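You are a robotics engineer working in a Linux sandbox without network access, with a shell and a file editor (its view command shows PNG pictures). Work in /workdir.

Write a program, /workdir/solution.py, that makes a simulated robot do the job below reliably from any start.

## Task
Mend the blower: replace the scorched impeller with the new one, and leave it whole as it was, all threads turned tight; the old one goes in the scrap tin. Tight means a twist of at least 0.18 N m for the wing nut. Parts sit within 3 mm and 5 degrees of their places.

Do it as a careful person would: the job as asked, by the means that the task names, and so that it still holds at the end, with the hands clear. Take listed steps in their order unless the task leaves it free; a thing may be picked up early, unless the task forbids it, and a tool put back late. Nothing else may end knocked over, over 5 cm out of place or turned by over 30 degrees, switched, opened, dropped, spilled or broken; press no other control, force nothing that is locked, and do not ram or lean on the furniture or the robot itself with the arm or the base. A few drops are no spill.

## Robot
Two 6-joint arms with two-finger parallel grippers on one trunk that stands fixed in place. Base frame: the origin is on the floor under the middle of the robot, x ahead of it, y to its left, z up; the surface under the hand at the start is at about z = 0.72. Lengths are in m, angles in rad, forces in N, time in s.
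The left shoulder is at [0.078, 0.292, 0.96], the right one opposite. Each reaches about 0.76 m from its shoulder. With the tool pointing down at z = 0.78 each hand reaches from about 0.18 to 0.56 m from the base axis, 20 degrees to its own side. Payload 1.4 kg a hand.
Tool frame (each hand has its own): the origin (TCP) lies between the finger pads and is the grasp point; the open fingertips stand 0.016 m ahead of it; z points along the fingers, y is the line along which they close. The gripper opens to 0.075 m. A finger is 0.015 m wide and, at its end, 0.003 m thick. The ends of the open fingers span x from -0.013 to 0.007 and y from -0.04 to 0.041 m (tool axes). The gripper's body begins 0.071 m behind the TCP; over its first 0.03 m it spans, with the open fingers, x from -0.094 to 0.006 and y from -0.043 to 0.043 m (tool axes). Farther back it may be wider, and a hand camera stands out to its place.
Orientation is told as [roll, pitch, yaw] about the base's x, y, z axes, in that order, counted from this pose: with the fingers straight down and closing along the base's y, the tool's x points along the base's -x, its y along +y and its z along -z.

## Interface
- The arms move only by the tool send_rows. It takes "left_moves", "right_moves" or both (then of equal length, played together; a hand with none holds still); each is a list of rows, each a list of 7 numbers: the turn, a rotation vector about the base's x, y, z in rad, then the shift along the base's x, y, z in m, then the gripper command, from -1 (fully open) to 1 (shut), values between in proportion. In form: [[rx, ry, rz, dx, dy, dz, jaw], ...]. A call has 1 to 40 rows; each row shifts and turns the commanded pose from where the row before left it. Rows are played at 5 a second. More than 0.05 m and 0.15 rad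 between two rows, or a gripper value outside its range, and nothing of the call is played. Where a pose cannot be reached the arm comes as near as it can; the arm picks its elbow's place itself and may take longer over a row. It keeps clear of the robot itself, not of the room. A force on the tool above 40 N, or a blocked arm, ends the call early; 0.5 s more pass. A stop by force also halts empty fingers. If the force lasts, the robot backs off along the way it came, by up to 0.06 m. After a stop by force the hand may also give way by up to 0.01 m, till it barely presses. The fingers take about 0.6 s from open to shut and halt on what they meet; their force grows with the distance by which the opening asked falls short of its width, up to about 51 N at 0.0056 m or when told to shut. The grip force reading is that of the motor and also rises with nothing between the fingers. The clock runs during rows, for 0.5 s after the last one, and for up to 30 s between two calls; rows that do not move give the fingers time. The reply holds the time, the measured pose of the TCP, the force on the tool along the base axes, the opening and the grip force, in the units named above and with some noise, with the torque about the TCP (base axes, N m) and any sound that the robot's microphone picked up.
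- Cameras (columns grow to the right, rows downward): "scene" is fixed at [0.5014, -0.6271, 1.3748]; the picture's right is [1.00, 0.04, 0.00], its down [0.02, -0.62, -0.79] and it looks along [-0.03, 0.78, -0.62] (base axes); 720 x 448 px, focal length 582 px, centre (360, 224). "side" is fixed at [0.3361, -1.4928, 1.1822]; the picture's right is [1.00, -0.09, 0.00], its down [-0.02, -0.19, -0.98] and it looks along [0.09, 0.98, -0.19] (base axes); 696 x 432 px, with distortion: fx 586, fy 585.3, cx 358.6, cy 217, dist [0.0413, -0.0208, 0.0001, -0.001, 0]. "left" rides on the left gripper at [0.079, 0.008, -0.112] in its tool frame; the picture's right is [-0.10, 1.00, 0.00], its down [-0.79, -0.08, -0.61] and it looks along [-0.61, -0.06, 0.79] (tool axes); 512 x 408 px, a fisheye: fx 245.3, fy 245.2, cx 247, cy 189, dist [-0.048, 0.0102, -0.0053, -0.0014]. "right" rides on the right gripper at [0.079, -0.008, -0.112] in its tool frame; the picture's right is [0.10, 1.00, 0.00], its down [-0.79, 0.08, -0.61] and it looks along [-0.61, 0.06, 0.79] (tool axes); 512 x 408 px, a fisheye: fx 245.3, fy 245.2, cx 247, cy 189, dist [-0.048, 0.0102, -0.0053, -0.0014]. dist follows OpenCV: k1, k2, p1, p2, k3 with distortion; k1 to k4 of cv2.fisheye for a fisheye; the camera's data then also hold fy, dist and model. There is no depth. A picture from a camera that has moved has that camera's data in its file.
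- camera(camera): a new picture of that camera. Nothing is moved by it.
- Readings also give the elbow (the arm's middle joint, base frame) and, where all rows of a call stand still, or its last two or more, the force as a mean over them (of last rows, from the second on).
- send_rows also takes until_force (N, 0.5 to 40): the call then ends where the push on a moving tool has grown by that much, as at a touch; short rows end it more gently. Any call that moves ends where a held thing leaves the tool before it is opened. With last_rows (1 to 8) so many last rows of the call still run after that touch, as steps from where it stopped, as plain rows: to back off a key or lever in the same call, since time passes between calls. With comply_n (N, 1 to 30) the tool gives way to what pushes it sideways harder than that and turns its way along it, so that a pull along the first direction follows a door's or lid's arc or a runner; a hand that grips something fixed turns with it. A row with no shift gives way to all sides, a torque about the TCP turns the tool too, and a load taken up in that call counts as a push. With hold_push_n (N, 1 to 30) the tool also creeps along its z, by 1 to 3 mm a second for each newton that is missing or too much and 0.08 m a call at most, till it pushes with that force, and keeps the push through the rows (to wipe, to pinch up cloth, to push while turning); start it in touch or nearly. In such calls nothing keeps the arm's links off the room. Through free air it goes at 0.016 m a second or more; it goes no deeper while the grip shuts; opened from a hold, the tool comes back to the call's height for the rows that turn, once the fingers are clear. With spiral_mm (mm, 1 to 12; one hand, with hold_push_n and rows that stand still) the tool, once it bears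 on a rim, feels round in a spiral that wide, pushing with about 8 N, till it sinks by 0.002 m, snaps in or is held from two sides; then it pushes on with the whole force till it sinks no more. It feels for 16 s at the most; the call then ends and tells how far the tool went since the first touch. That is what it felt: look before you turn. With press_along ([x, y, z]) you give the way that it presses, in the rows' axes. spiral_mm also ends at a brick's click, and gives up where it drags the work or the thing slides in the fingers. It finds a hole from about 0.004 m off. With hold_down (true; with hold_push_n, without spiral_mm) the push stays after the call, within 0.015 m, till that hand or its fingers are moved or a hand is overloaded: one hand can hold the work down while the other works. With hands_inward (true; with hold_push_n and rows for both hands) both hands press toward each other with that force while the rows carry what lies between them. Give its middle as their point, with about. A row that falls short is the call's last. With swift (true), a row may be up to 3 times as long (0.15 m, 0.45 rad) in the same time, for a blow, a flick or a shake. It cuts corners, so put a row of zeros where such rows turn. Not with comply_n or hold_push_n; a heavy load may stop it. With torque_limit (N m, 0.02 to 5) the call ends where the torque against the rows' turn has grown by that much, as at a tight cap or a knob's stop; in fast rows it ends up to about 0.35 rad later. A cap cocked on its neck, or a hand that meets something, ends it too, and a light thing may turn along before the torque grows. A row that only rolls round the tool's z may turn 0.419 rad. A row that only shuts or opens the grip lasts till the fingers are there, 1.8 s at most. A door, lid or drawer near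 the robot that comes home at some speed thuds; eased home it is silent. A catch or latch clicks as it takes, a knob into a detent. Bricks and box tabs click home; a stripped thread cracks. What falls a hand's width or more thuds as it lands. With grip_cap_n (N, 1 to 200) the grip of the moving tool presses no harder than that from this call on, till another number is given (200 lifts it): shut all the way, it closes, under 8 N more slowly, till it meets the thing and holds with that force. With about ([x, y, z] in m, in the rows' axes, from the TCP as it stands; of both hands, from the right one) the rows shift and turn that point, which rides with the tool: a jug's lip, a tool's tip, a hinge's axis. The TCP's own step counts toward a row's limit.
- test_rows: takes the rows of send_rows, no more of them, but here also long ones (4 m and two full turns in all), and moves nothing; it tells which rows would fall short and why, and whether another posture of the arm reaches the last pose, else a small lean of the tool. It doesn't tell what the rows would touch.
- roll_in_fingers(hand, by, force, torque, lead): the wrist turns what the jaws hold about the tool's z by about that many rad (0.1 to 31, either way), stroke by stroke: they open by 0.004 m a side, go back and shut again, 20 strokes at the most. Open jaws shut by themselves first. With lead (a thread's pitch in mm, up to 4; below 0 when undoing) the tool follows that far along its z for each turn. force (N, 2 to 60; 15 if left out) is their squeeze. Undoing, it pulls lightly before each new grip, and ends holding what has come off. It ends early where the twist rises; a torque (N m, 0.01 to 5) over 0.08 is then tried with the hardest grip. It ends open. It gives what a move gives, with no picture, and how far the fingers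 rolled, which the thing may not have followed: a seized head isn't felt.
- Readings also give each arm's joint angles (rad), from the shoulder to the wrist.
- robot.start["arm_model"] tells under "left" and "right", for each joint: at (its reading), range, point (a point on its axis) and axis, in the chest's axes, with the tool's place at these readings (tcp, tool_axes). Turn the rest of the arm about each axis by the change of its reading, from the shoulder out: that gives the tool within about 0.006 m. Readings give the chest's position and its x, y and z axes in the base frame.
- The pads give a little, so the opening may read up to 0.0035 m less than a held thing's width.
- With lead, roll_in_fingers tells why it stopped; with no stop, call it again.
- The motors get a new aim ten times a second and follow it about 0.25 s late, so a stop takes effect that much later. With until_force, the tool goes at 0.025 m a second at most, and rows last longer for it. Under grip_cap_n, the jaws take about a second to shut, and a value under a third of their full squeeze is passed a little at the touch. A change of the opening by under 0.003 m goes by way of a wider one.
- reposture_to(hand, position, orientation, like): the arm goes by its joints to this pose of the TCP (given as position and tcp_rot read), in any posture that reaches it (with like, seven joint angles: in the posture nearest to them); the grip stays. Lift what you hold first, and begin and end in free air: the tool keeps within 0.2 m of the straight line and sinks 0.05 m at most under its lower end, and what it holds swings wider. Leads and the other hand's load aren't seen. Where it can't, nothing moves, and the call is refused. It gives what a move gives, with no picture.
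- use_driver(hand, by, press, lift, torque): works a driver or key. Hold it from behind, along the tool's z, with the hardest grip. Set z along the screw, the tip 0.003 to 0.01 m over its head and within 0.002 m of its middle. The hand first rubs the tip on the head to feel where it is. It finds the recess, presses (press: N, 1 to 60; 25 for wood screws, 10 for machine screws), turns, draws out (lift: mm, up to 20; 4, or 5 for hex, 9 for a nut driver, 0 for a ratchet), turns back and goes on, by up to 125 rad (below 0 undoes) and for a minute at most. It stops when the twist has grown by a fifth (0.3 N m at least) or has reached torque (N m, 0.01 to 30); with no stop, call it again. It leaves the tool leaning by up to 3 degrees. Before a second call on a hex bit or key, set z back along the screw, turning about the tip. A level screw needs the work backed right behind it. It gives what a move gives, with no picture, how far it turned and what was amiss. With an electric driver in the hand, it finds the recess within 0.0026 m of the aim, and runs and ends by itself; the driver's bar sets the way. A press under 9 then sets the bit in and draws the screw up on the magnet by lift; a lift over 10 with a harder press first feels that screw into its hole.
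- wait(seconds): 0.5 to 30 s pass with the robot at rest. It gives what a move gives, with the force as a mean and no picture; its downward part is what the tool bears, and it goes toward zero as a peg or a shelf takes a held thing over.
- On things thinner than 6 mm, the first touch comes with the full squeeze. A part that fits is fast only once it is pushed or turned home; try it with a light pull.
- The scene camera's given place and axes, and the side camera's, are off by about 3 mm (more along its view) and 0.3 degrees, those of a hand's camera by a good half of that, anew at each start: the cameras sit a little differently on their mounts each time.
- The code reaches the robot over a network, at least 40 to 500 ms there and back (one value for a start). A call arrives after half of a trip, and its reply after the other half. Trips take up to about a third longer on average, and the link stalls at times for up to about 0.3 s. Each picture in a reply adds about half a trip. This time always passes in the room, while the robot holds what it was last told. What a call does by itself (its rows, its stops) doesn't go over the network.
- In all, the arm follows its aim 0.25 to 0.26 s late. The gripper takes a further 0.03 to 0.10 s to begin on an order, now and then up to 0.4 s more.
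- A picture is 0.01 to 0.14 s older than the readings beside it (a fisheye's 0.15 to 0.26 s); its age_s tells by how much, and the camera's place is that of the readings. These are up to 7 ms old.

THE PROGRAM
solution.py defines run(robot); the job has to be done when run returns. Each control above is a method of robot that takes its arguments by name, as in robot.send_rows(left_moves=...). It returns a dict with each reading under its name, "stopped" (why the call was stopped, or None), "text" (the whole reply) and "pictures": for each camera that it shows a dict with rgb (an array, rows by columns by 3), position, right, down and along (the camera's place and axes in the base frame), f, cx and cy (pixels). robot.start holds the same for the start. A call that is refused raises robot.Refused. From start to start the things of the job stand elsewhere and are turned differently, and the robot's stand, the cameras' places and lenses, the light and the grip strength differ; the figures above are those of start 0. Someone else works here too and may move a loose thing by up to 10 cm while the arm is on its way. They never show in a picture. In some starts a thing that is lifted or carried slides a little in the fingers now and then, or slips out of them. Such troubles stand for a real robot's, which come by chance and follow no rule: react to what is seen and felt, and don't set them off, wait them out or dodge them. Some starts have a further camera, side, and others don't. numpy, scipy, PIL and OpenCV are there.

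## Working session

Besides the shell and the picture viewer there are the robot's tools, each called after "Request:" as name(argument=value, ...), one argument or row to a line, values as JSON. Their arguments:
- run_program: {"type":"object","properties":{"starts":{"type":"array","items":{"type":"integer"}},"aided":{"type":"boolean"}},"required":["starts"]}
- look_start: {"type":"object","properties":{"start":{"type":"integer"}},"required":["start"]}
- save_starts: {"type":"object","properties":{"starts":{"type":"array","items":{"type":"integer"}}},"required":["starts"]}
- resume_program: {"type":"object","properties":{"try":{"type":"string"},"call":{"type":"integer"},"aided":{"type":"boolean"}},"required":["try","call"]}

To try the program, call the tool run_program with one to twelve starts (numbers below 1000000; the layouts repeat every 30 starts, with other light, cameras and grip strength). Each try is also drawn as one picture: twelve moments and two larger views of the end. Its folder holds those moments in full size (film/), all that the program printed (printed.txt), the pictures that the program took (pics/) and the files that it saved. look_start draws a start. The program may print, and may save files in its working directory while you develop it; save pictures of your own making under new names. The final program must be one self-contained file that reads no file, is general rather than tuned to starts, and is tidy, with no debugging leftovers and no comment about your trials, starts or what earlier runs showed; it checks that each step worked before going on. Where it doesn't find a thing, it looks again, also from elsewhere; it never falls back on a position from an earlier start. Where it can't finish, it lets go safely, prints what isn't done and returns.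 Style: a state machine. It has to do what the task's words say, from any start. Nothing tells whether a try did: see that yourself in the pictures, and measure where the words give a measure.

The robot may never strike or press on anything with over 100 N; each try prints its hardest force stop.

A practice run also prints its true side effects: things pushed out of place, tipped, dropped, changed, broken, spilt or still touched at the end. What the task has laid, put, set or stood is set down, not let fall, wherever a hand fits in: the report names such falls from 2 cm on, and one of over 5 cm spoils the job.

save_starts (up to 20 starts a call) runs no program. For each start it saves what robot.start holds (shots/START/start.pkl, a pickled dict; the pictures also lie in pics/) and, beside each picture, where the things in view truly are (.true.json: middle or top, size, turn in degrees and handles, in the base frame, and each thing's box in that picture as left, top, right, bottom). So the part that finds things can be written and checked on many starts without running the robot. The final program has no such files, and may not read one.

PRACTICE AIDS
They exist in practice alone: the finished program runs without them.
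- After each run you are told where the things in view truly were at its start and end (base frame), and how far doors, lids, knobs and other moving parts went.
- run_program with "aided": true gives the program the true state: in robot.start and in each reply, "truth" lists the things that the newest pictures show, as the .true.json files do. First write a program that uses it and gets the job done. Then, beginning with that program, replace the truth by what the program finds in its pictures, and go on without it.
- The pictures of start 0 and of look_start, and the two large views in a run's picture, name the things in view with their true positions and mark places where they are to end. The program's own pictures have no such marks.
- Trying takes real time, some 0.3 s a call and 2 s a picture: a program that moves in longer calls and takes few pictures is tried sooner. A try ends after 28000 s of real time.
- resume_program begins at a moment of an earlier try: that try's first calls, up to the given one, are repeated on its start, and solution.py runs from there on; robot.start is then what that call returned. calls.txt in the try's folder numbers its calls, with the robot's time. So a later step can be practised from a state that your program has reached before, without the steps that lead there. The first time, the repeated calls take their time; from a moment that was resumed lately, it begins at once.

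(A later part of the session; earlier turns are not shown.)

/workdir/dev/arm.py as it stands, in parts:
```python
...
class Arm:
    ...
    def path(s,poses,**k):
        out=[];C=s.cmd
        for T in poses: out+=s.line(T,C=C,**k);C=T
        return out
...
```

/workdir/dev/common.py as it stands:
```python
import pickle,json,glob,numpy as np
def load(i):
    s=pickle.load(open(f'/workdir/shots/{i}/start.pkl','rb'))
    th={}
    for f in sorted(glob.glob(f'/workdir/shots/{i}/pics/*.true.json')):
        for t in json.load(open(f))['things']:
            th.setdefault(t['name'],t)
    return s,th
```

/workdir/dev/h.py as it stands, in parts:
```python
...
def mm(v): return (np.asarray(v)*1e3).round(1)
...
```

```bash
cd /workdir/runs; cat 009_start8/out.txt | cut -c1-230; stat -c '%y %n' 009_start8/solution.py 009_start8/log.pkl
```

```text
 # 2 t 5.1 miss [-0.6  2.6 -2.3] dq [-3. -1. 11. -4.  2.  1.] c-q [ 6. 15. -1. -1.  1. -4.] F [0.1, 0.3, 1.6] M [-0.01, 0.03, 0.07] w 0.075 g 0.0
see # 3 True 107 109 tool [ -4.   -1.8 183.9] corr [ 1.7 -2.3  0.5] [ 0.74 -1.12  1.42]
 # 4 t 8.5 miss [ 0.2 -2.4  1.4] dq [ 3. -0. -5. -1. -3. -5.] c-q [  2.  15. -12.   9.   4.   7.] F [-1.6, 2.1, 0.0] M [-0.04, 0.05, -0.01] w 0.075 g 0.1
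see # 5 True 120 171 tool [  1.4  -3.9 157.8] corr [-0.1  0.6  0.7] [ 0.05  0.13 -0.17]
 # 6 t 13.8 miss [-0.9 -0.1 -1. ] dq [ 3.  2.  2. -2.  3.  7.] c-q [ -5.  14. -14.  10.  -7. -10.] F [-2.4, 1.8, -1.8] M [0.0, 0.03, 0.08] w 0.075 g 0.0
see # 7 True 86 137 tool [ -3.4   1.3 154. ] corr [-1.1 -0.8 -0.7] [-0.42  0.21 -0.28]
see # 9 True 118 166 tool [-74.3  -0.9 144.1] corr [-0.7 -0.8 -0.4] [ 0.15 -0.22 -0.18]
down # 10 t 20.1 miss [-0.2  0.8  0.2] dq [-2. -1.  1.  3. -2. -3.] c-q [-3. 17.  2. -6. -6.  4.] F [0.3, -1.2, 1.3] M [0.06, 0.02, 0.01] w 0.0458 g 0.0
see # 11 True 98 150 tool [-76.3   0.9  96.7] corr [-0.3  0.6 -0.3] [ 0.05 -0.1   0.05]
settle # 12 t 21.8 miss [-1.7  1.4 -2.7] dq [ 2.  7.  4. -2.  4.  0.] c-q [ 2. 10. -2. -3. -3.  3.] F [1.9, -0.7, -0.1] M [0.08, 0.03, 0.04] w 0.0458 g 0.0
settle # 13 t 22.9 miss [0.4 0.4 0.8] dq [-3. -2. -1.  3. -1.  3.] c-q [ -2.  -4. -11.   5.  -6.  -0.] F [2.6, -1.9, -0.6] M [0.05, 0.02, 0.02] w 0.0458 g 0.0
settle # 14 t 23.9 miss [-0.1 -0.7 -1. ] dq [ 2.  5. -2. -2. -1. -4.] c-q [ 1.  8.  4. -3. -6. -4.] F [-0.1, 1.0, 1.5] M [0.01, 0.03, 0.02] w 0.0458 g 0.1
see # 15 True 97 147 tool [-74.8   0.5  93.7] corr [-0.1  1.1 -0. ] [ 0.11 -0.04  0.21]
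grip # 16 t 27.0 miss [-0.5 -0.3 -3. ] dq [ 3. 10.  1. -7. -4. -6.] c-q [ 0.  2.  1.  3. -3. -3.] F [2.3, -0.4, 1.6] M [0.01, 0.01, -0.03] w 0.0133 g 26.5
stroke # 17 t 33.9 miss [-1.2 -0.2  1.1] dq [ 1. -2. -2.  7. -3.  2.] c-q [-4. 12. -9. -1. -3. -7.] F [-1.3, 0.0, 1.9] M [0.0, -0.01, 0.06] w 0.0132 g 27.5
see # 18 True 87 148 tool [-73.    0.2  95.3] corr [ 0.4 -1.9 -0.8] [-0.49  0.09  0.38]
   T wing nut [0.294, 0.114, 0.805] [-72.2  -2.3  84.9] 50.0 0 [0.796, 0.814]
   T wing nut [0.383, 0.001, 0.805] [71.7  0.2 84.9] -52.0 0 [0.796, 0.814]
stroke # 19 t 41.9 miss [-0.7  0.2  0.9] dq [-4.  4. -9. 15. -8. -3.] c-q [ 0.  6. -2. -9.  1. -3.] F [-0.4, -1.4, 0.4] M [0.02, 0.03, 0.03] w 0.0132 g 27.3
stroke # 20 t 49.6 miss [-1.3 -0.2  1.5] dq [-1. -4. -1.  8. -6.  1.] c-q [ -3.  14. -10.  -1.  -1.  -6.] F [-3.4, 0.8, 0.5] M [0.0, -0.12, 0.02] w 0.0131 g 28.5
stroke # 21 t 57.0 miss [-1.2 -0.5  1.5] dq [ 0.  0. -7. 14. -6.  2.] c-q [-4.  9. -4. -8. -1. -8.] F [-0.1, -0.5, 0.3] M [0.1, -0.01, 0.0] w 0.0124 g 27.1
stroke # 22 t 64.5 miss [-2.  -0.7  0.9] dq [ 4. -3.  0.  5. -4.  3.] c-q [ -7.  12. -11.   1.  -3.  -8.] F [-2.2, 1.4, 0.6] M [0.02, -0.07, -0.02] w 0.0124 g 27.6
see # 23 True 87 146 tool [-73.3   1.3  98. ] corr [0.1 0.  0.1] [-0.01  0.02  0.08]
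   T wing nut [0.294, 0.114, 0.807] [-72.1  -2.3  86.9] 29.0 0 [0.798, 0.816]
   T wing nut [0.383, 0.001, 0.805] [71.8  0.2 84.9] -52.0 0 [0.796, 0.814]
stroke # 24 t 72.5 miss [-1.4 -0.4  1. ] dq [-1. -3. -0.  6. -8. -0.] c-q [ -3.  12. -11.  -0.   1.  -5.] F [-1.1, 1.2, 0.1] M [-0.01, -0.04, 0.0] w 0.0124 g 27.6
stroke # 25 t 80.2 miss [-1.8 -0.9  0.7] dq [ 1. -4.  2.  2. -8.  2.] c-q [ -5.  13. -14.   4.   1.  -8.] F [-2.2, 1.0, -0.1] M [0.02, -0.01, 0.02] w 0.0124 g 27.8
stroke # 26 t 88.0 miss [-2.  -0.9  1.5] dq [  1.  -5.  -0.   7. -10.   3.] c-q [ -4.  14. -11.  -1.   3.  -8.] F [-1.9, -0.2, -0.1] M [0.0, -0.02, -0.02] w 0.0124 g 29.0
stroke # 27 t 95.6 miss [-1.7 -0.4  0.7] dq [-0. -2. -0.  6. -8. -0.] c-q [ -4.  11. -11.  -0.   1.  -5.] F [-2.5, 1.0, 0.9] M [-0.01, -0.05, 0.01] w 0.0124 g 29.0
see # 28 True 84 147 tool [-73.4   1.6  99.9] corr [ 0.1 -0.1  0.1] [-0.02  0.    0.02]
   T wing nut [0.294, 0.114, 0.809] [-72.   -2.2  88.9] 28.0 0 [0.8, 0.818]
   T wing nut [0.383, 0.001, 0.805] [71.8  0.2 84.9] -52.0 0 [0.796, 0.814]
turn # 29 t 99.0 miss [-2.5 -0.4  1.3] dq [ 6. -3. -2. 13. -1.  3.] c-q [-4. 12. -9. -7.  1.  0.] F [-2.1, 2.7, 0.4] M [-0.04, -0.03, -0.04] w 0.0123 g 29.0
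pull # 30 t 100.3 miss [-2.8  0.1 -5.7] dq [  5.  12.  11. -15.  -1.   3.] c-q [ -9. -18. -22.  21.   1.  -8.] F [0.7, -1.4, -6.8] M [0.02, 0.0, -0.05] w 0.0123 g 29.4
turns 4.788311458267866 rise 0.5
stroke # 31 t 106.0 miss [-2.2 -1.7  1.9] dq [ 6. -6. -2.  7. -6.  8.] c-q [ -9.  15. -10.  -1.  -1. -13.] F [-1.1, 0.6, 0.6] M [-0.01, -0.07, -0.01] w 0.0124 g 28.2
turn # 32 t 109.1 miss [-1.9  0.4  1.9] dq [ 3. -5. -2. 13.  1.  1.] c-q [-2. 14. -9. -7. -1.  3.] F [-3.1, 3.9, 1.1] M [-0.05, -0.01, -0.11] w 0.0124 g 27.4
pull # 33 t 110.4 miss [-1.9  1.5 -5.1] dq [  0.  10.  11. -13.   1.   2.] c-q [ -4. -16. -22.  19.  -1.   1.] F [0.6, -0.2, -6.9] M [0.0, 0.0, -0.08] w 0.0124 g 27.9
turns 5.288311458267865 rise 0.6
stroke # 34 t 116.1 miss [-2.2 -1.5  0.9] dq [ 5. -7.  5. -3. -6. 10.] c-q [ -9.  16. -16.   9.  -1. -16.] F [-1.8, 0.6, 0.4] M [0.04, 0.03, 0.0] w 0.0124 g 27.7
turn # 35 t 119.2 miss [-2.3 -0.1  1.5] dq [ 6. -4. -1. 12.  2.  7.] c-q [ -4.  13. -10.  -6.  -2.  -4.] F [-1.6, 2.6, 0.0] M [-0.03, -0.03, -0.03] w 0.0124 g 26.8
pull # 36 t 120.5 miss [-2.5  0.7 -5.6] dq [  4.  12.  11. -13.   1.   8.] c-q [ -8. -18. -22.  19.  -8. -14.] F [2.0, -2.3, -6.8] M [0.0, -0.02, -0.07] w 0.0124 g 27.3
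turns 5.788311458267866 rise 0.5
stroke # 37 t 126.0 miss [-1.6 -0.5  1.4] dq [  0. -10.   7.  -3.  -7.   5.] c-q [ -4.  19. -18.   9.   0. -10.] F [-1.2, 1.6, 0.7] M [0.03, -0.04, 0.01] w 0.0123 g 28.8
turn # 38 t 129.1 miss [-2.1 -0.7  1.6] dq [ 5. -4. -3. 12. -2.  8.] c-q [-4. 13. -8. -6.  1. -5.] F [0.2, -1.0, 0.1] M [0.04, 0.0, -0.05] w 0.0123 g 28.3
pull # 39 t 130.4 miss [-3.1  1.3 -0.8] dq [ 2.  1.  2. 10. -2.  5.] c-q [ -6.  -7. -14.  -4.   1. -11.] F [-0.8, -1.1, -1.5] M [0.0, -0.01, 0.01] w 0.0123 g 29.0
turns 6.2883114582678665 rise 5.2
lift # 40 t 132.1 miss [-3.   0.9 -0.7] dq [ 3.  2.  1. 11. -2.  4.] c-q [ -7.  -8. -12.  -5.   0. -10.] F [0.8, 0.3, -2.7] M [-0.02, 0.0, -0.04] w 0.0123 g 28.7
see # 42 True 135 184 tool [-76.4  -2.5 147. ] corr [-0.   0.2  0.6] [ 0.07 -0.05 -0.11]
   T blower body [0.354, 0.069, 0.762] [-0.3 18.2 41.9] -52.0 0 [0.72, 0.804]
   T wing nut [0.293, 0.114, 0.856] [-73.1  -3.1 135.9] -61.0 0 [0.847, 0.865]
   T wing nut [0.383, 0.001, 0.805] [71.3  0.1 84.9] -52.0 0 [0.796, 0.814]
over # 43 t 139.5 miss [-1.3  0.2  1.5] dq [ -0. -12.  16. -11.  -2.  -2.] c-q [ -8.  27. -22.   7.  -1.  -1.] F [1.3, -0.5, 0.3] M [-0.01, 0.04, -0.04] w 0.0123 g 28.7
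see # 44 True 44 99 tool [-61.3 189.1  35.1] corr [-1.6 -1.8 -2. ] [-0.32  0.45 -0.06]
down 0.008 # 45 t 141.3 miss [-1.2  0.9 -0.2] dq [-3. -0.  1.  5. -3. -3.] c-q [ -5.  26. -27.  -3.   1.   2.] F [-2.5, 0.4, 0.4] M [0.0, -0.01, -0.01] w 0.0123 g 28.5
down 0.004 # 46 t 142.8 miss [ 1.2 -0.6  0.3] dq [ 1. -1.  2. -8. -0.  1.] c-q [ -1.  27. -21.  10.  -2.  -2.] F [-2.7, 0.3, 2.4] M [-0.02, 0.0, 0.02] w 0.0123 g 28.2
down 0.001 # 47 t 144.3 miss [1.5 0.4 3.4] dq [-1. -9.  1.  2.  1. -3.] c-q [ -7.  35. -27.   0.  -3. -11.] F [-3.3, 1.2, 2.9] M [0.02, 0.04, 0.02] w 0.0123 g 28.6
down -0.002 # 48 t 145.8 miss [ 1.5 -1.1  6.1] dq [  2. -15.  -4.  14.   0.   2.] c-q [ -2.  40. -22. -12.  -2.  -3.] F [-2.7, 0.7, 4.3] M [0.01, 0.1, 0.0] w 0.0123 g 28.0
see # 49 True 35 80 tool [-56.8 192.7  19.6] corr [-0.   0.3 -0.1] [ 0.06 -0.02 -0.08]
   T wing nut [0.464, 0.22, 0.729] [-54.1 197.1   8.7] -34.0 0 [0.72, 0.738]
   T wing nut [0.383, 0.001, 0.805] [71.3  0.1 84.7] -52.0 0 [0.796, 0.814]
see # 51 True 33 79 tool [-56.8 193.1  20.1] corr [-0.   0.2 -0. ] [ 0.04 -0.   -0.02]
see # 53 False 34 88 tool [-60.2 192.5  52.2] corr [0. 0. 0.] [0. 0. 0.]
   T wing nut [0.464, 0.22, 0.729] [-54.2 197.1   8.7] -34.0 0 [0.72, 0.738]
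   T wing nut [0.383, 0.001, 0.805] [71.2  0.1 84.7] -52.0 0 [0.796, 0.814]
 # 54 t 151.8 miss [-1.  -1.2  0.7] dq [ 3. -5.  6. -3. -1. -4.] c-q [ -2.   7. -36.  13.  -9. -10.] F [0.0, 1.1, -2.2] M [-0.01, -0.02, 0.03] w 0.0466 g 0.1
[[  6.2 -22.1  21.8 -24.7   9.2  10.6]
 [  0.    1.1  -0.1  -5.1 -18.1  -0.2]
 [  0.3   0.9   0.6   0.5   0.7  -1.7]
 [ -5.2   0.1   0.   -0.2  -0.7  -1.2]
 [  0.    0.  -13.6   0.    1.1   0.3]]
[[ -4.   16.3 -27.9   8.3  -5.8  -5.5]
 [  3.1  10.    6.3   3.9   4.1   5.4]]
see # 56 True 64 66 tool [ 70.9  -2.6 141.9] corr [ 0.5 -0.8  0.5] [-0.06 -0.13  0.17]
down # 57 t 156.7 miss [ 1.6 -0.4  2.1] dq [-3. -4. -2. -0. -4. -4.] c-q [ -6.  27. -15.   4.  -6. -10.] F [0.0, -1.1, 1.5] M [0.02, 0.05, 0.02] w 0.0466 g 0.0
see # 58 True 63 65 tool [70.5 -0.7 99.3] corr [ 0.5 -1.7  0.5] [-0.14 -0.1  -0.11]
settle # 59 t 158.1 miss [-0.1 -0.2 -0.8] dq [-1.  0.  3. -6. -4.  1.] c-q [ -4.  26. -19.  10.   2. -11.] F [0.4, -0.5, 0.3] M [0.01, 0.04, 0.04] w 0.0466 g 0.0
settle # 60 t 159.3 miss [-0.6 -0.4 -0.8] dq [ 2.  2.  0. -1.  1. -3.] c-q [ -5.  25. -29.  13.  -1. -10.] F [-1.9, 1.2, 0.3] M [-0.04, -0.01, 0.03] w 0.0466 g 0.1
settle # 61 t 160.3 miss [-1.  -0.2  0.9] dq [-0.  0. -5.  9. -5.  4.] c-q [ -7.   7. -24.   4.  -5.  -4.] F [-1.1, 1.2, -1.2] M [0.02, -0.03, -0.01] w 0.0466 g 0.1
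see # 62 True 63 65 tool [68.  -0.6 95.3] corr [-0.2  0.2 -0.4] [ 0.05  0.07 -0.01]
grip # 63 t 162.9 miss [-0.4 -0.9  1.1] dq [ 0. -0. -6.  6. -4.  9.] c-q [ -8.   7. -23.   6.  -5.  -9.] F [-1.0, 0.9, -0.6] M [0.0, -0.06, 0.01] w 0.0133 g 27.1
stroke # 64 t 169.8 miss [ 0.2 -0.3 -0.9] dq [-2.  5. -6.  4. -5. -2.] c-q [ -5.  21. -23.   9.  -2. -10.] F [-2.0, 1.1, -0.5] M [-0.01, -0.01, 0.0] w 0.0133 g 26.8
see # 65 True 77 165 tool [70.4  2.  94.3] corr [-1.4 -1.3  0.2] [-0.2   0.26 -0.41]
   T wing nut [0.464, 0.22, 0.729] [-53.1 197.7   8.7] -34.0 0 [0.72, 0.738]
   T wing nut [0.383, 0.001, 0.805] [71.  -0.1 84.7] 45.0 0 [0.796, 0.814]
stroke # 66 t 177.7 miss [-0.9  0.2 -0. ] dq [-1.  4. -7. 10. -5.  0.] c-q [ -6.  22. -22.   3.  -3. -12.] F [0.9, -0.3, 1.0] M [0.01, 0.04, 0.01] w 0.0133 g 27.4
stroke # 67 t 185.2 miss [-0.9  1.  -1.3] dq [-3.  2.  2.  2. -7. -6.] c-q [ -4.  24. -31.  11.  -1.  -6.] F [-2.0, 1.0, -0.1] M [0.0, -0.07, 0.02] w 0.0133 g 27.1
stroke # 68 t 192.7 miss [-1.3  0.2  0.3] dq [-1.  1. -3.  9. -7. -3.] c-q [ -6.  25. -26.   4.  -1.  -8.] F [-1.6, 1.5, 1.0] M [0.03, 0.0, 0.03] w 0.0131 g 26.2
stroke # 69 t 200.8 miss [-1.1  0.6  0.7] dq [-2. -1. -2.  8. -7. -4.] c-q [ -5.  27. -28.   5.  -1.  -8.] F [-0.9, 1.3, 0.7] M [0.02, -0.02, 0.03] w 0.0124 g 29.2
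see # 70 True 78 166 tool [70.3  2.8 97.8] corr [-0.1 -0.   0.1] [-0.03  0.02 -0.05]
   T wing nut [0.464, 0.22, 0.729] [-53.1 197.7   8.7] -34.0 0 [0.72, 0.738]
   T wing nut [0.383, 0.001, 0.807] [71.1 -0.1 86.7] 26.0 0 [0.798, 0.816]
stroke # 71 t 209.0 miss [-1.3  0.3 -0.2] dq [-1. -1.  2.  3. -5. -6.] c-q [ -6.  27. -31.  10.  -2.  -6.] F [0.4, -0.2, 1.2] M [0.04, -0.01, -0.01] w 0.0124 g 28.1
stroke # 72 t 217.1 miss [-1.4  0.2 -0.7] dq [-0. -2.  6. -1. -6. -7.] c-q [ -6.  28. -36.  14.  -1.  -5.] F [-0.7, 0.3, 1.4] M [0.03, -0.01, 0.0] w 0.0124 g 28.7
stroke # 73 t 224.8 miss [-1.5  0.2 -0.2] dq [-1. -1.  3.  2. -8. -3.] c-q [ -5.  28. -32.  11.   1.  -9.] F [0.2, 0.6, 1.3] M [0.06, 0.07, -0.03] w 0.0124 g 29.2
stroke # 74 t 232.3 miss [-1.1  0.6 -0.7] dq [-2. -4. 11. -6. -6. -3.] c-q [ -5.  31. -40.  19.  -1.  -9.] F [0.0, -0.8, 0.8] M [0.0, 0.04, 0.02] w 0.0124 g 27.5
see # 75 True 80 167 tool [70.2  2.7 98.4] corr [-0.2 -0.1  0.1] [-0.06  0.04 -0.04]
   T wing nut [0.464, 0.22, 0.729] [-53.  197.7   8.7] -34.0 0 [0.72, 0.738]
   T wing nut [0.384, 0.001, 0.809] [71.8  0.7 88.7] 26.0 0 [0.8, 0.818]
turn # 76 t 235.8 miss [-1.6 -0.2 -0.5] dq [-1. -2.  5. -3. -9. -8.] c-q [ -3.  28. -34.  16.  10.   4.] F [-2.8, 2.3, 0.9] M [-0.09, -0.03, -0.03] w 0.0124 g 27.4
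pull # 77 t 237.1 miss [-1.6  1.  -7.2] dq [ -2.   6.  19. -22.  -8.  -5.] c-q [ -1.   1. -48.  35.   9.   2.] F [-3.8, 4.0, -5.8] M [-0.09, -0.02, -0.08] w 0.0124 g 27.7
turns 4.775497189264298 rise 0.8
stroke # 78 t 242.6 miss [-0.4  1.1 -0.9] dq [-4. -2.  7. -4. -6. -4.] c-q [ -3.  28. -36.  16.  -1.  -8.] F [0.2, -0.2, 2.1] M [0.1, 0.09, -0.05] w 0.0125 g 27.6
turn # 79 t 245.7 miss [-1.9 -0.8 -0.9] dq [ -3.  -0.   4.  -4. -18.  -8.] c-q [ -1.  27. -33.  17.  19.   5.] F [-1.4, 1.5, 0.0] M [-0.1, -0.11, -0.05] w 0.0125 g 26.7
pull # 80 t 247.0 miss [-2.6 -0.4 -7.7] dq [ -2.   8.  17. -21. -17.  -1.] c-q [ -2.  -1. -46.  34.  18.  -2.] F [-2.1, 4.4, -6.2] M [-0.13, 0.0, -0.06] w 0.0125 g 27.2
turns 5.275497189264298 rise 0.8
stroke # 81 t 252.5 miss [-0.8  1.  -0.1] dq [-4. -5. 10. -4. -9. -6.] c-q [ -2.  32. -39.  17.   1.  -6.] F [0.1, 1.2, 2.1] M [0.0, 0.01, -0.01] w 0.0124 g 29.2
turn # 82 t 255.5 miss [-1.7 -0.6 -0.3] dq [ 0. -4.  8. -6. -8. -4.] c-q [ -4.  30. -37.  19.   9.   1.] F [-4.3, 3.3, 0.3] M [-0.04, -0.02, -0.08] w 0.0124 g 28.7
pull # 83 t 256.9 miss [-1.5  0.7 -7. ] dq [ -3.   6.  18. -22. -10.  -2.] c-q [ -1.   0. -47.  34.  11.  -1.] F [-4.6, 3.2, -8.1] M [-0.1, -0.02, -0.06] w 0.0124 g 28.7
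turns 5.775497189264299 rise 0.8
stroke # 84 t 262.7 miss [-0.4  1.7 -0.8] dq [ -5.  -7.  16. -10.  -6.  -8.] c-q [ -2.  33. -45.  23.  -2.  -4.] F [-2.7, 2.6, 0.0] M [0.07, -0.09, -0.01] w 0.0125 g 26.9
turn # 85 t 265.8 miss [-1.4 -0.9 -0.5] dq [ -2.  -5.  10. -10. -15.  -4.] c-q [ -2.  31. -39.  23.  16.   0.] F [-0.2, -0.2, 0.2] M [-0.05, 0.0, 0.0] w 0.0124 g 26.6
pull # 86 t 267.1 miss [-3.3  2.4 -2.7] dq [-2.  3.  5.  7. -9.  0.] c-q [ -1.   4. -34.   6.  10.  -3.] F [-1.0, 1.0, -1.2] M [-0.02, 0.03, -0.01] w 0.0124 g 26.7
turns 6.2754971892643 rise 5.3
lift # 87 t 269.0 miss [-2.3  3.  -4.2] dq [-5.  6.  6.  5. -9. -2.] c-q [  1.   1. -35.   8.  10.  -1.] F [-0.5, 0.2, -1.6] M [0.03, 0.01, 0.02] w 0.0124 g 26.8
see # 89 True 73 93 tool [ 67.8  -0.6 145.2] corr [ 0.6 -1.2 -0.7] [-0.06 -0.06 -0.07]
   T blower body [0.354, 0.069, 0.762] [-0.3 18.5 41.7] -52.0 0 [0.72, 0.804]
   T wing nut [0.464, 0.22, 0.729] [-52.6 197.9   8.7] -34.0 0 [0.72, 0.738]
   T wing nut [0.384, 0.001, 0.856] [ 71.8   0.7 135.7] -64.0 1 [0.847, 0.866]
over # 90 t 276.8 miss [2.8 4.6 1.3] dq [-14.   1.  -9.   5.  -8. -14.] c-q [  8.  25. -17.   2.  -1.   3.] F [0.3, -0.2, 1.7] M [0.0, 0.04, 0.01] w 0.0124 g 26.3
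see # 91 True 37 56 tool [-104.7  219.7   36.8] corr [ 0.2 -0.3  0. ] [-0.04 -0.04 -0.07]
down 0.008 # 92 t 278.7 miss [ 1.   4.8 -0.4] dq [-10.   2.  -1.  -2.   4.  -8.] c-q [ 12.  23. -17.   6.   2.  11.] F [-0.1, 0.1, 1.4] M [0.0, 0.02, -0.01] w 0.0124 g 26.8
down 0.004 # 93 t 280.4 miss [ 0.3  4.1 -0.7] dq [-10.   2.   1.  -3.   0.  -7.] c-q [ 11.  24. -20.   7.  -4.  10.] F [-0.1, -1.2, 1.0] M [-0.01, 0.01, -0.01] w 0.0124 g 26.5
down 0.001 # 94 t 281.9 miss [0.3 4.  2.1] dq [-9. -6. -0.  6.  0. -7.] c-q [ 11.  31. -20.  -1.  -5.   9.] F [-0.9, 0.2, 3.0] M [0.0, 0.05, -0.03] w 0.0124 g 26.8
down -0.002 # 95 t 283.3 miss [0.4 4.2 4.9] dq [-10. -14.  -2.  15.   0.  -7.] c-q [ 12.  39. -17. -11.  -4.  10.] F [-0.6, 0.5, 5.0] M [-0.02, 0.06, -0.02] w 0.0124 g 26.1
see # 96 True 32 46 tool [-106.1  218.4   18.4] corr [-0.2  0.6  0. ] [0.1  0.04 0.06]
   T wing nut [0.464, 0.22, 0.729] [-52.6 197.9   8.7] -34.0 0 [0.72, 0.738]
   T wing nut [0.452, 0.277, 0.729] [-105.1  223.2    8.7] -26.0 1 [0.72, 0.738]
see # 98 True 32 46 tool [-106.7  218.9   18.9] corr [ 0.1 -0.2 -0. ] [-0.04 -0.01 -0.02]
see # 100 True 34 61 tool [-105.4  217.2   54.1] corr [-0.3  0.1 -0.1] [0.01 0.05 0.12]
   T wing nut [0.464, 0.22, 0.729] [-52.6 197.9   8.7] -34.0 0 [0.72, 0.738]
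   T wing nut [0.452, 0.278, 0.729] [-105.8  223.8    8.7] -26.0 0 [0.72, 0.738]
 # 101 t 289.3 miss [0.2 2.4 0.9] dq [-6.  0. -4.  5.  0. -2.] c-q [ 10.   3. -28.   8.  -4.   9.] F [0.0, -0.7, -1.1] M [0.06, 0.03, -0.02] w 0.0456 g 0.0
[[  9.4 -21.   20.4 -22.4  11.6  20.2]
 [  0.    0.9   0.1  -8.3 -22.1  -0.1]
 [ -0.    0.3   0.1  -0.2   1.    1.2]
 [ -6.2   1.    0.8  -0.4  -0.8  -1.1]
 [  0.    0.   -5.6   0.    0.7   0.3]]
[[  4.2  13.7 -23.1   6.    0.8   2.9]
 [  2.5  10.7   6.3   3.2   4.9   5.1]]
CHECKPOINT nuts call 101
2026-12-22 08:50:28.050009590 +0000 009_start8/solution.py
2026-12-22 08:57:40.544708678 +0000 009_start8/log.pkl
```

```bash
cd /workdir/runs; grep -v '^   T' 009_start0/out.txt | cut -c1-200 | sed -n '1,24p;30,70p'
```

```text
 # 2 t 5.3 miss [ 0.6 -1.   0.5] dq [ 1.  2. -5.  1.  1.  3.] c-q [ 2. 12. -5. -6. -5. -6.] F [-3.9, 1.9, 0.2] M [0.01, -0.03, 0.02] w 0.0749 g 0.1
see # 3 True 113 122 tool [ -7.2   0.5 181.6] corr [-5.2  1.8 -4.6] [-2.19  0.28 -0.03]
 # 4 t 9.0 miss [ 0.   0.9 -1.3] dq [-1.  1.  4. -4.  1. -8.] c-q [ 2. 11. -9.  9.  3.  9.] F [-3.2, 2.6, -0.5] M [-0.04, 0.0, -0.05] w 0.0749 g 0.1
see # 5 True 135 175 tool [  0.3  -1.3 154.6] corr [1.2 1.3 0.2] [-0.14 -0.26 -0.09]
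 # 6 t 14.5 miss [-0.8  1.2  0.4] dq [-2. -5.  8. -2. -0.  2.] c-q [ -2.  16. -16.  10.  -5.  -5.] F [-4.2, 0.8, -0.7] M [0.05, -0.02, 0.01] w 0.0749 g 0.1
see # 7 True 82 133 tool [ -4.4   1.7 155.8] corr [-1.  -1.1 -0.3] [-0.27  0.28 -0.07]
see # 9 True 128 167 tool [-78.   -1.8 138.8] corr [-0.9 -1.1 -1. ] [ 0.21 -0.19 -0.19]
down # 10 t 21.1 miss [ 1.9 -1.1 -0.5] dq [ 1.  7. -9.  1.  1. -3.] c-q [-3.  9.  8. -5.  4.  8.] F [-1.0, -1.1, 1.2] M [0.02, 0.04, -0.03] w 0.0461 g 0.0
see # 11 True 112 153 tool [-73.2   1.5  96.4] corr [0.  0.8 0.2] [ 0.01 -0.1   0.  ]
settle # 12 t 22.9 miss [-1.  -0.2 -1. ] dq [ 1.  1.  3. -2. -2. -0.] c-q [  2. -12.   2.  -2.  -2.   7.] F [2.1, -0.2, -0.9] M [0.0, -0.03, 0.01] w 0.0461 g 0.0
settle # 13 t 24.1 miss [-0.  -0.2  0.7] dq [ 0. -0. -3.  5. -0.  3.] c-q [  2. -12. -11.   6.   5.   4.] F [0.0, 0.2, -1.6] M [-0.03, 0.0, 0.0] w 0.0461 g 0.0
settle # 13 t 24.1 miss [-0.  -0.2  0.7] dq [ 0. -0. -3.  5. -0.  3.] c-q [  2. -12. -11.   6.   5.   4.] F [0.0, 0.2, -1.6] M [-0.03, 0.0, 0.0] w 0.0461 g 0.0
see # 14 True 110 151 tool [-75.7   0.3  95.1] corr [-0.5  0.5 -0.4] [0.   0.1  0.09]
grip # 15 t 27.1 miss [-0.8 -0.9  0.8] dq [ 2. -0. -5.  7. -3.  5.] c-q [  0. -12.  -9.   3.   7.   2.] F [-2.6, 1.7, -0.8] M [-0.08, -0.05, -0.01] w 0.0132 g 30.3
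stroke # 16 t 33.9 miss [-1.5  0.5  2.1] dq [  1.   1. -12.  23.   1.  -2.] c-q [ -3.   8.   0. -16.  -4.  -3.] F [0.2, 0.2, 3.0] M [0.01, -0.03, -0.01] w 0.0132 g 30.0
see # 17 True 80 158 tool [-73.7   1.3  96.2] corr [ 0.7 -1.  -1. ] [-0.37  0.03  0.51]
stroke # 18 t 42.1 miss [-0.7  1.   3.1] dq [-1. -4. -7. 17.  2. -0.] c-q [ -1.  14.  -4. -10.  -4.  -4.] F [-1.8, 0.6, 2.3] M [0.06, -0.05, -0.03] w 0.0022 g 28.3
stroke # 19 t 49.5 miss [-0.2  1.9  2.8] dq [-4. -3. -7. 18.  2. -5.] c-q [  1.  13.  -4. -11.  -4.   0.] F [-0.4, 0.4, 1.6] M [-0.01, 0.05, -0.04] w 0.0021 g 51.1
stroke # 20 t 57.5 miss [-0.4  1.8  2.9] dq [-3. -5. -5. 16.  2. -4.] c-q [ 1. 14. -6. -9. -4. -0.] F [-0.4, 0.0, 1.0] M [0.1, 0.0, -0.04] w 0.0018 g 33.4
stroke # 21 t 65.4 miss [-0.2  1.9  2.8] dq [ -4.  -1. -10.  20.  -0.  -4.] c-q [  2.  11.  -1. -14.  -3.  -0.] F [-0.9, 0.0, 1.9] M [0.07, 0.01, -0.03] w 0.0018 g 33.1
see # 22 True 77 160 tool [-74.5   4.3  99.8] corr [ 0.  0. -0.] [-0.05  0.04  0.11]
stroke # 23 t 73.8 miss [0.1 2.3 2.7] dq [-4. -2. -8. 18.  4. -5.] c-q [  2.  12.  -3. -12.  -6.  -0.] F [0.4, 0.3, 2.4] M [0.05, -0.01, -0.05] w 0.0018 g 33.9
stroke # 24 t 81.7 miss [-0.1  1.9  3. ] dq [ -4.  -1. -12.  23.  -0.  -7.] c-q [  2.  10.   1. -16.  -2.   2.] F [-0.5, -1.0, 2.6] M [0.03, 0.03, -0.01] w 0.0018 g 31.6
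stroke # 25 t 90.0 miss [0.  2.3 2.7] dq [ -6.  -0. -12.  22.  -2.  -9.] c-q [  4.  10.   0. -16.  -0.   4.] F [-0.4, -0.2, 1.4] M [0.07, 0.03, -0.05] w 0.0018 g 31.3
stroke # 30 t 110.2 miss [0.1 2.4 2.8] dq [ -6.  -1. -10.  21.  -2.  -8.] c-q [  4.  11.  -1. -14.  -1.   3.] F [-1.4, -0.8, 0.9] M [0.06, -0.03, 0.0] w 0.0018 g 31.0
turn # 31 t 113.5 miss [-3.2 -1.6  3.4] dq [ -0. -11.   2.  10. -17.  -4.] c-q [  2.  20. -13.  -4.  22.  11.] F [-2.1, 1.0, 1.7] M [-0.04, -0.01, -0.07] w 0.0018 g 30.6
pull # 32 t 114.9 miss [-3.4 -1.2 -3.2] dq [ -1.   1.  13. -10. -17.  -4.] c-q [  2. -13. -24.  16.  22.  11.] F [-3.2, 2.3, -6.1] M [-0.1, 0.0, -0.07] w 0.0018 g 30.3
turns 5.305861126014387 rise 0.9
stroke # 33 t 120.7 miss [0.2 2.7 2.4] dq [ -7.  -0. -11.  21.  -2.  -8.] c-q [  5.  10.  -0. -14.  -1.   3.] F [-2.6, 0.8, 0.9] M [0.02, 0.01, -0.05] w 0.0018 g 31.4
turn # 34 t 123.8 miss [-3.4 -2.4  3.1] dq [  0.  -7.  -3.  15. -21.  -6.] c-q [ 1. 16. -8. -8. 26. 12.] F [-4.0, 2.1, 1.2] M [-0.09, -0.05, -0.07] w 0.0018 g 31.2
pull # 35 t 125.2 miss [-4.  -2.4 -3.6] dq [  2.   2.  11.  -9. -19.  -6.] c-q [ -0. -14. -22.  15.  24.  13.] F [-3.3, 1.6, -5.7] M [-0.1, -0.04, -0.06] w 0.0018 g 31.5
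turns 5.8058611260143875 rise 0.8
stroke # 36 t 131.1 miss [0.3 2.6 2.7] dq [ -7.  -1. -11.  21.  -2.  -8.] c-q [  5.  10.  -0. -14.  -1.   3.] F [-1.1, -0.5, 2.6] M [0.01, 0.02, -0.05] w 0.0021 g 28.1
turn # 37 t 134.3 miss [-3.5 -2.4  2.8] dq [  1. -11.   5.   7. -20.  -1.] c-q [  1.  20. -16.  -0.  25.   8.] F [-4.6, 1.8, 0.1] M [-0.02, 0.03, -0.07] w 0.0021 g 27.6
pull # 38 t 135.7 miss [-0.1 -0.2 -0.1] dq [-1. -0.  1. -1. -5. -2.] c-q [ -1. -12. -12.   8.  10.   9.] F [-1.1, -0.6, -1.1] M [-0.07, 0.04, -0.04] w 0.0021 g 27.5
turns 6.305861126014388 rise 4.6
lift # 39 t 137.5 miss [-0.3  0.7 -0.2] dq [-3. -1.  2. -0. -5. -2.] c-q [  5. -11. -13.   7.   9.   8.] F [-0.6, -1.0, -2.0] M [-0.01, 0.01, -0.03] w 0.0021 g 28.2
see # 41 True 146 187 tool [-76.    0.8 146.5] corr [ 0.5 -0.1  0.5] [-0.06 -0.15 -0.24]
over # 42 t 145.0 miss [ 2.2  1.1 -0.2] dq [-1.  5. -7. -1.  5. -0.] c-q [ 2.  7.  8. -4.  2.  9.] F [-0.4, 0.1, 1.8] M [-0.02, 0.02, 0.0] w 0.0019 g 28.2
see # 43 True 79 168 tool [-142.3  137.9   37.3] corr [6.1 1.3 1.9] [-0.22 -0.49 -0.12]
down 0.008 # 44 t 147.2 miss [-0.6  0.8 -0.1] dq [-2. -2.  4. -3. -1. -2.] c-q [ 3.  9.  2. -1. -0.  1.] F [-2.8, -0.7, 1.2] M [0.06, -0.02, 0.04] w 0.0019 g 28.3
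down 0.004 # 45 t 148.9 miss [ 3.3 -0.2  4. ] dq [-2. -8. -6.  3. -4.  1.] c-q [ 6. 15. -2. -7.  3.  8.] F [-5.1, 0.3, 2.7] M [0.03, -0.02, -0.01] w 0.0019 g 27.4
down 0.001 # 46 t 150.5 miss [ 3.2 -0.3  6.7] dq [ -1. -16.  -4.   8.  -2.  -1.] c-q [  4.  24.  11. -11.   6.   0.] F [-0.1, -0.8, 5.1] M [-0.03, 0.07, 0.03] w 0.0019 g 27.9
down -0.002 # 47 t 152.1 miss [ 3.5 -0.4  9.4] dq [ -0. -23.  -6.  17.  -1.   2.] c-q [  5.  30.  14. -20.   6.   7.] F [0.0, -0.3, 8.5] M [-0.01, 0.11, -0.02] w 0.0019 g 27.9
see # 48 True 79 176 tool [-141.6  141.6   22.8] corr [0.6 0.8 0.1] [ 0.03 -0.06 -0.04]
see # 50 True 86 182 tool [-144.4  139.5   14.9] corr [ 0.1  0.1 -0.5] [-0.14  0.02  0.01]
see # 52 True 84 161 tool [-143.4  140.7   56.7] corr [ 0.6 -0.3  0.3] [-0.   -0.08 -0.08]
 # 53 t 158.5 miss [-1.6  0.9 -2.6] dq [-4.  1.  9. -6. -4. -2.] c-q [  7. -15.  -9.   8.   3.  11.] F [0.2, 0.6, -1.8] M [0.02, -0.05, -0.03] w 0.0464 g 0.0
[[-16.4 -11.8  13.5  -5.9 -39.6  26.7]
 [  0.    0.    3.1   3.7  -6.3  -0.2]
 [  1.6   0.4  -1.   -1.3  -3.8   0.6]
 [ -1.5   2.5   2.1  -0.6  -1.1   0.3]
 [  0.    0.   34.6  -1.7  -2.8   0.7]]
[[ 3.4 -4.7 -0.2  1.4  1.8  5.9]
 [ 2.  10.3  6.2  4.5  2.8  4.4]]
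see # 55 True 73 80 tool [ 67.8   5.7 144.3] corr [-1.1  3.7 -0.9] [0.35 0.31 0.13]
down # 56 t 163.9 miss [-0.1  0.4  0.5] dq [ -1.  -8.  14. -10.  -0.   3.] c-q [ 8. 20. -5.  4. -1.  7.] F [0.1, 1.0, 1.3] M [0.05, 0.01, -0.02] w 0.0464 g 0.2
see # 57 True 61 63 tool [68.1  2.2 97.4] corr [-0.3  2.   0.1] [0.23 0.02 0.16]
settle # 58 t 165.7 miss [-1.6  0.6 -3.2] dq [-1.  4.  5. -1. -4. -0.] c-q [  8.  15. -13.   7.   3.   0.] F [-6.0, 4.7, -0.6] M [-0.01, -0.04, 0.03] w 0.0464 g 0.0
settle # 59 t 166.8 miss [-1.2  1.5 -2.3] dq [-2.  4.  2.  4. -2. -3.] c-q [  9. -13. -13.   2.   7.   3.] F [-3.8, 1.9, -2.1] M [0.0, -0.02, 0.05] w 0.0464 g 0.1
settle # 60 t 168.0 miss [-0.   0.2  0.7] dq [-0. -4.  5. -3. -0. -1.] c-q [  8.  -9. -17.   5.   7.   9.] F [2.7, -2.0, -1.2] M [0.0, 0.0, 0.0] w 0.0464 g 0.1
see # 61 True 62 64 tool [68.5 -0.4 94.6] corr [-0.1 -0.3 -0.9] [-0.06  0.05 -0.05]
grip # 62 t 170.9 miss [-0.1 -0.9  0.8] dq [ 0. -4.  2. -1. -1. -0.] c-q [  7.  -8. -14.   4.   7.   8.] F [4.8, -3.3, -0.1] M [-0.03, 0.05, -0.01] w 0.0133 g 29.7
```

```bash
cd /workdir; ls runs/009_start8/pics | grep png | tr '\n' ' '; python3 - <<'E'
import sys;sys.path.insert(0,'dev')
from h import *
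log=pickle.load(open('runs/009_start8/log.pkl','rb'))
for i in(39,40,42,44):
    n,k,r=log[i];print(i+1,len(k.get('left_moves',[])),r['time_s'],r['left_position'],r['left_tcp_rot'],r['left_joint angles'],r['stopped'],[x for x in r if x not in log[0][2]])
from common import load
s,_=load(8);p=np.array(s['left_position'])
for i,(n,k,r) in enumerate(log):
    if 'left_moves' in k:
        p=p+np.array(k['left_moves'])[:,3:6].sum(0)
        if i<58: print(i+1,mm(p-r['left_position']),len(k['left_moves']),np.abs(np.array(k['left_moves'])[:,3:6]).max().round(3))
E
```

```text
000_left.png 000_right.png 000_scene.png 000_side.png 004_left.png 006_left.png 009_left.png 011_left.png 014_left.png 018_left.png 023_left.png 032_left.png 041_left.png 059_left.png 061_left.png 067_left.png 069_left.png 071_left.png 075_left.png 077_left.png 081_left.png 085_left.png 092_left.png 099_left.png 116_left.png 118_left.png 124_left.png 126_left.png 128_left.png 40 5 132.1 [0.2907, 0.1134, 0.8666] [0.035, -0.288, 0.89] [0.696, 0.216, 0.0, 2.026, 0.942, 1.859, 1.599] None ["left joints allow a turn about the tool's z of"]
41 15 135.8 [0.2917, 0.1176, 0.8679] [0.0, -0.285, -0.672] [0.667, 0.089, 0.0, 2.182, 0.586, 1.569, -0.005] None ["left joints allow a turn about the tool's z of"]
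43 13 139.5 [0.4549, 0.2224, 0.7557] [-0.007, -0.286, -0.204] [0.19, 0.684, 0.0, 1.845, 0.326, 1.559, -0.014] None ["left joints allow a turn about the tool's z of"]
45 4 141.3 [0.4574, 0.2228, 0.7438] [-0.009, -0.283, -0.202] [0.188, 0.723, 0.0, 1.834, 0.304, 1.559, -0.012] None ["left joints allow a turn about the tool's z of"]
2 [-1.6 -1.1 -4.8] 9 0.021
4 [ 0.5 -0.8 -2.3] 12 0.004
6 [ 1.5 -0.4 -1.2] 21 0.007
8 [1.3 1.4 0.5] 12 0.008
10 [-1.6  1.  -4.9] 6 0.019
12 [-0.7 -0.9 -2.3] 2 0.002
13 [ 2.9 -2.6  3.6] 2 0.009
14 [-2.2  0.4 -2.8] 2 0.008
16 [-1.3  0.5 -0.8] 1 0.0
17 [ 2.6 -1.  -1.4] 22 0.005
19 [ 2.1 -1.4 -1.1] 26 0.004
20 [ 2.7 -1.  -1.7] 26 0.002
21 [ 2.6 -0.7 -1.7] 26 0.002
22 [ 3.4 -0.4 -1.1] 26 0.002
24 [ 2.8 -0.8 -1.2] 26 0.002
25 [ 3.2 -0.3 -0.9] 26 0.002
26 [ 3.4 -0.3 -1.8] 26 0.002
27 [ 3.1 -0.8 -1. ] 26 0.002
29 [ 3.4 -1.2 -1.6] 12 0.002
30 [ 6.  -1.4  9.8] 3 0.008
31 [ 3.7  0.5 -2.2] 16 0.015
32 [ 2.8 -2.  -2.2] 12 0.002
33 [ 5.4 -3.   9.1] 3 0.008
34 [ 3.7  0.3 -1.2] 16 0.015
35 [ 3.2 -1.5 -1.8] 12 0.002
36 [ 5.  -2.7  9.6] 3 0.008
37 [ 3.1 -0.7 -1.6] 16 0.015
38 [ 3.  -0.9 -1.9] 12 0.002
39 [ 6.2 -2.5  4.7] 3 0.008
40 [ 5.6 -1.9  4.8] 5 0.015
41 [3.8 0.  0.8] 15 0.004
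43 [ 2.1  2.7 -5.9] 13 0.034
45 [ 6.6  0.9 -4.2] 4 0.006
46 [ 0.3  0.  -6.4] 4 0.003
47 [ 3.7  2.2 -8. ] 4 0.003
48 [  3.3  -0.2 -10.6] 4 0.003
50 [  3.3  -0.3 -11.1] 1 0.0
52 [ 8.6 -0.   6.4] 4 0.036
54 [ 7.6 -1.6  6.5] 6 0.026
55 [ 3.8 -1.6 -2.8] 10 0.034
57 [ 1.7  1.3 -7.7] 6 0.015
```

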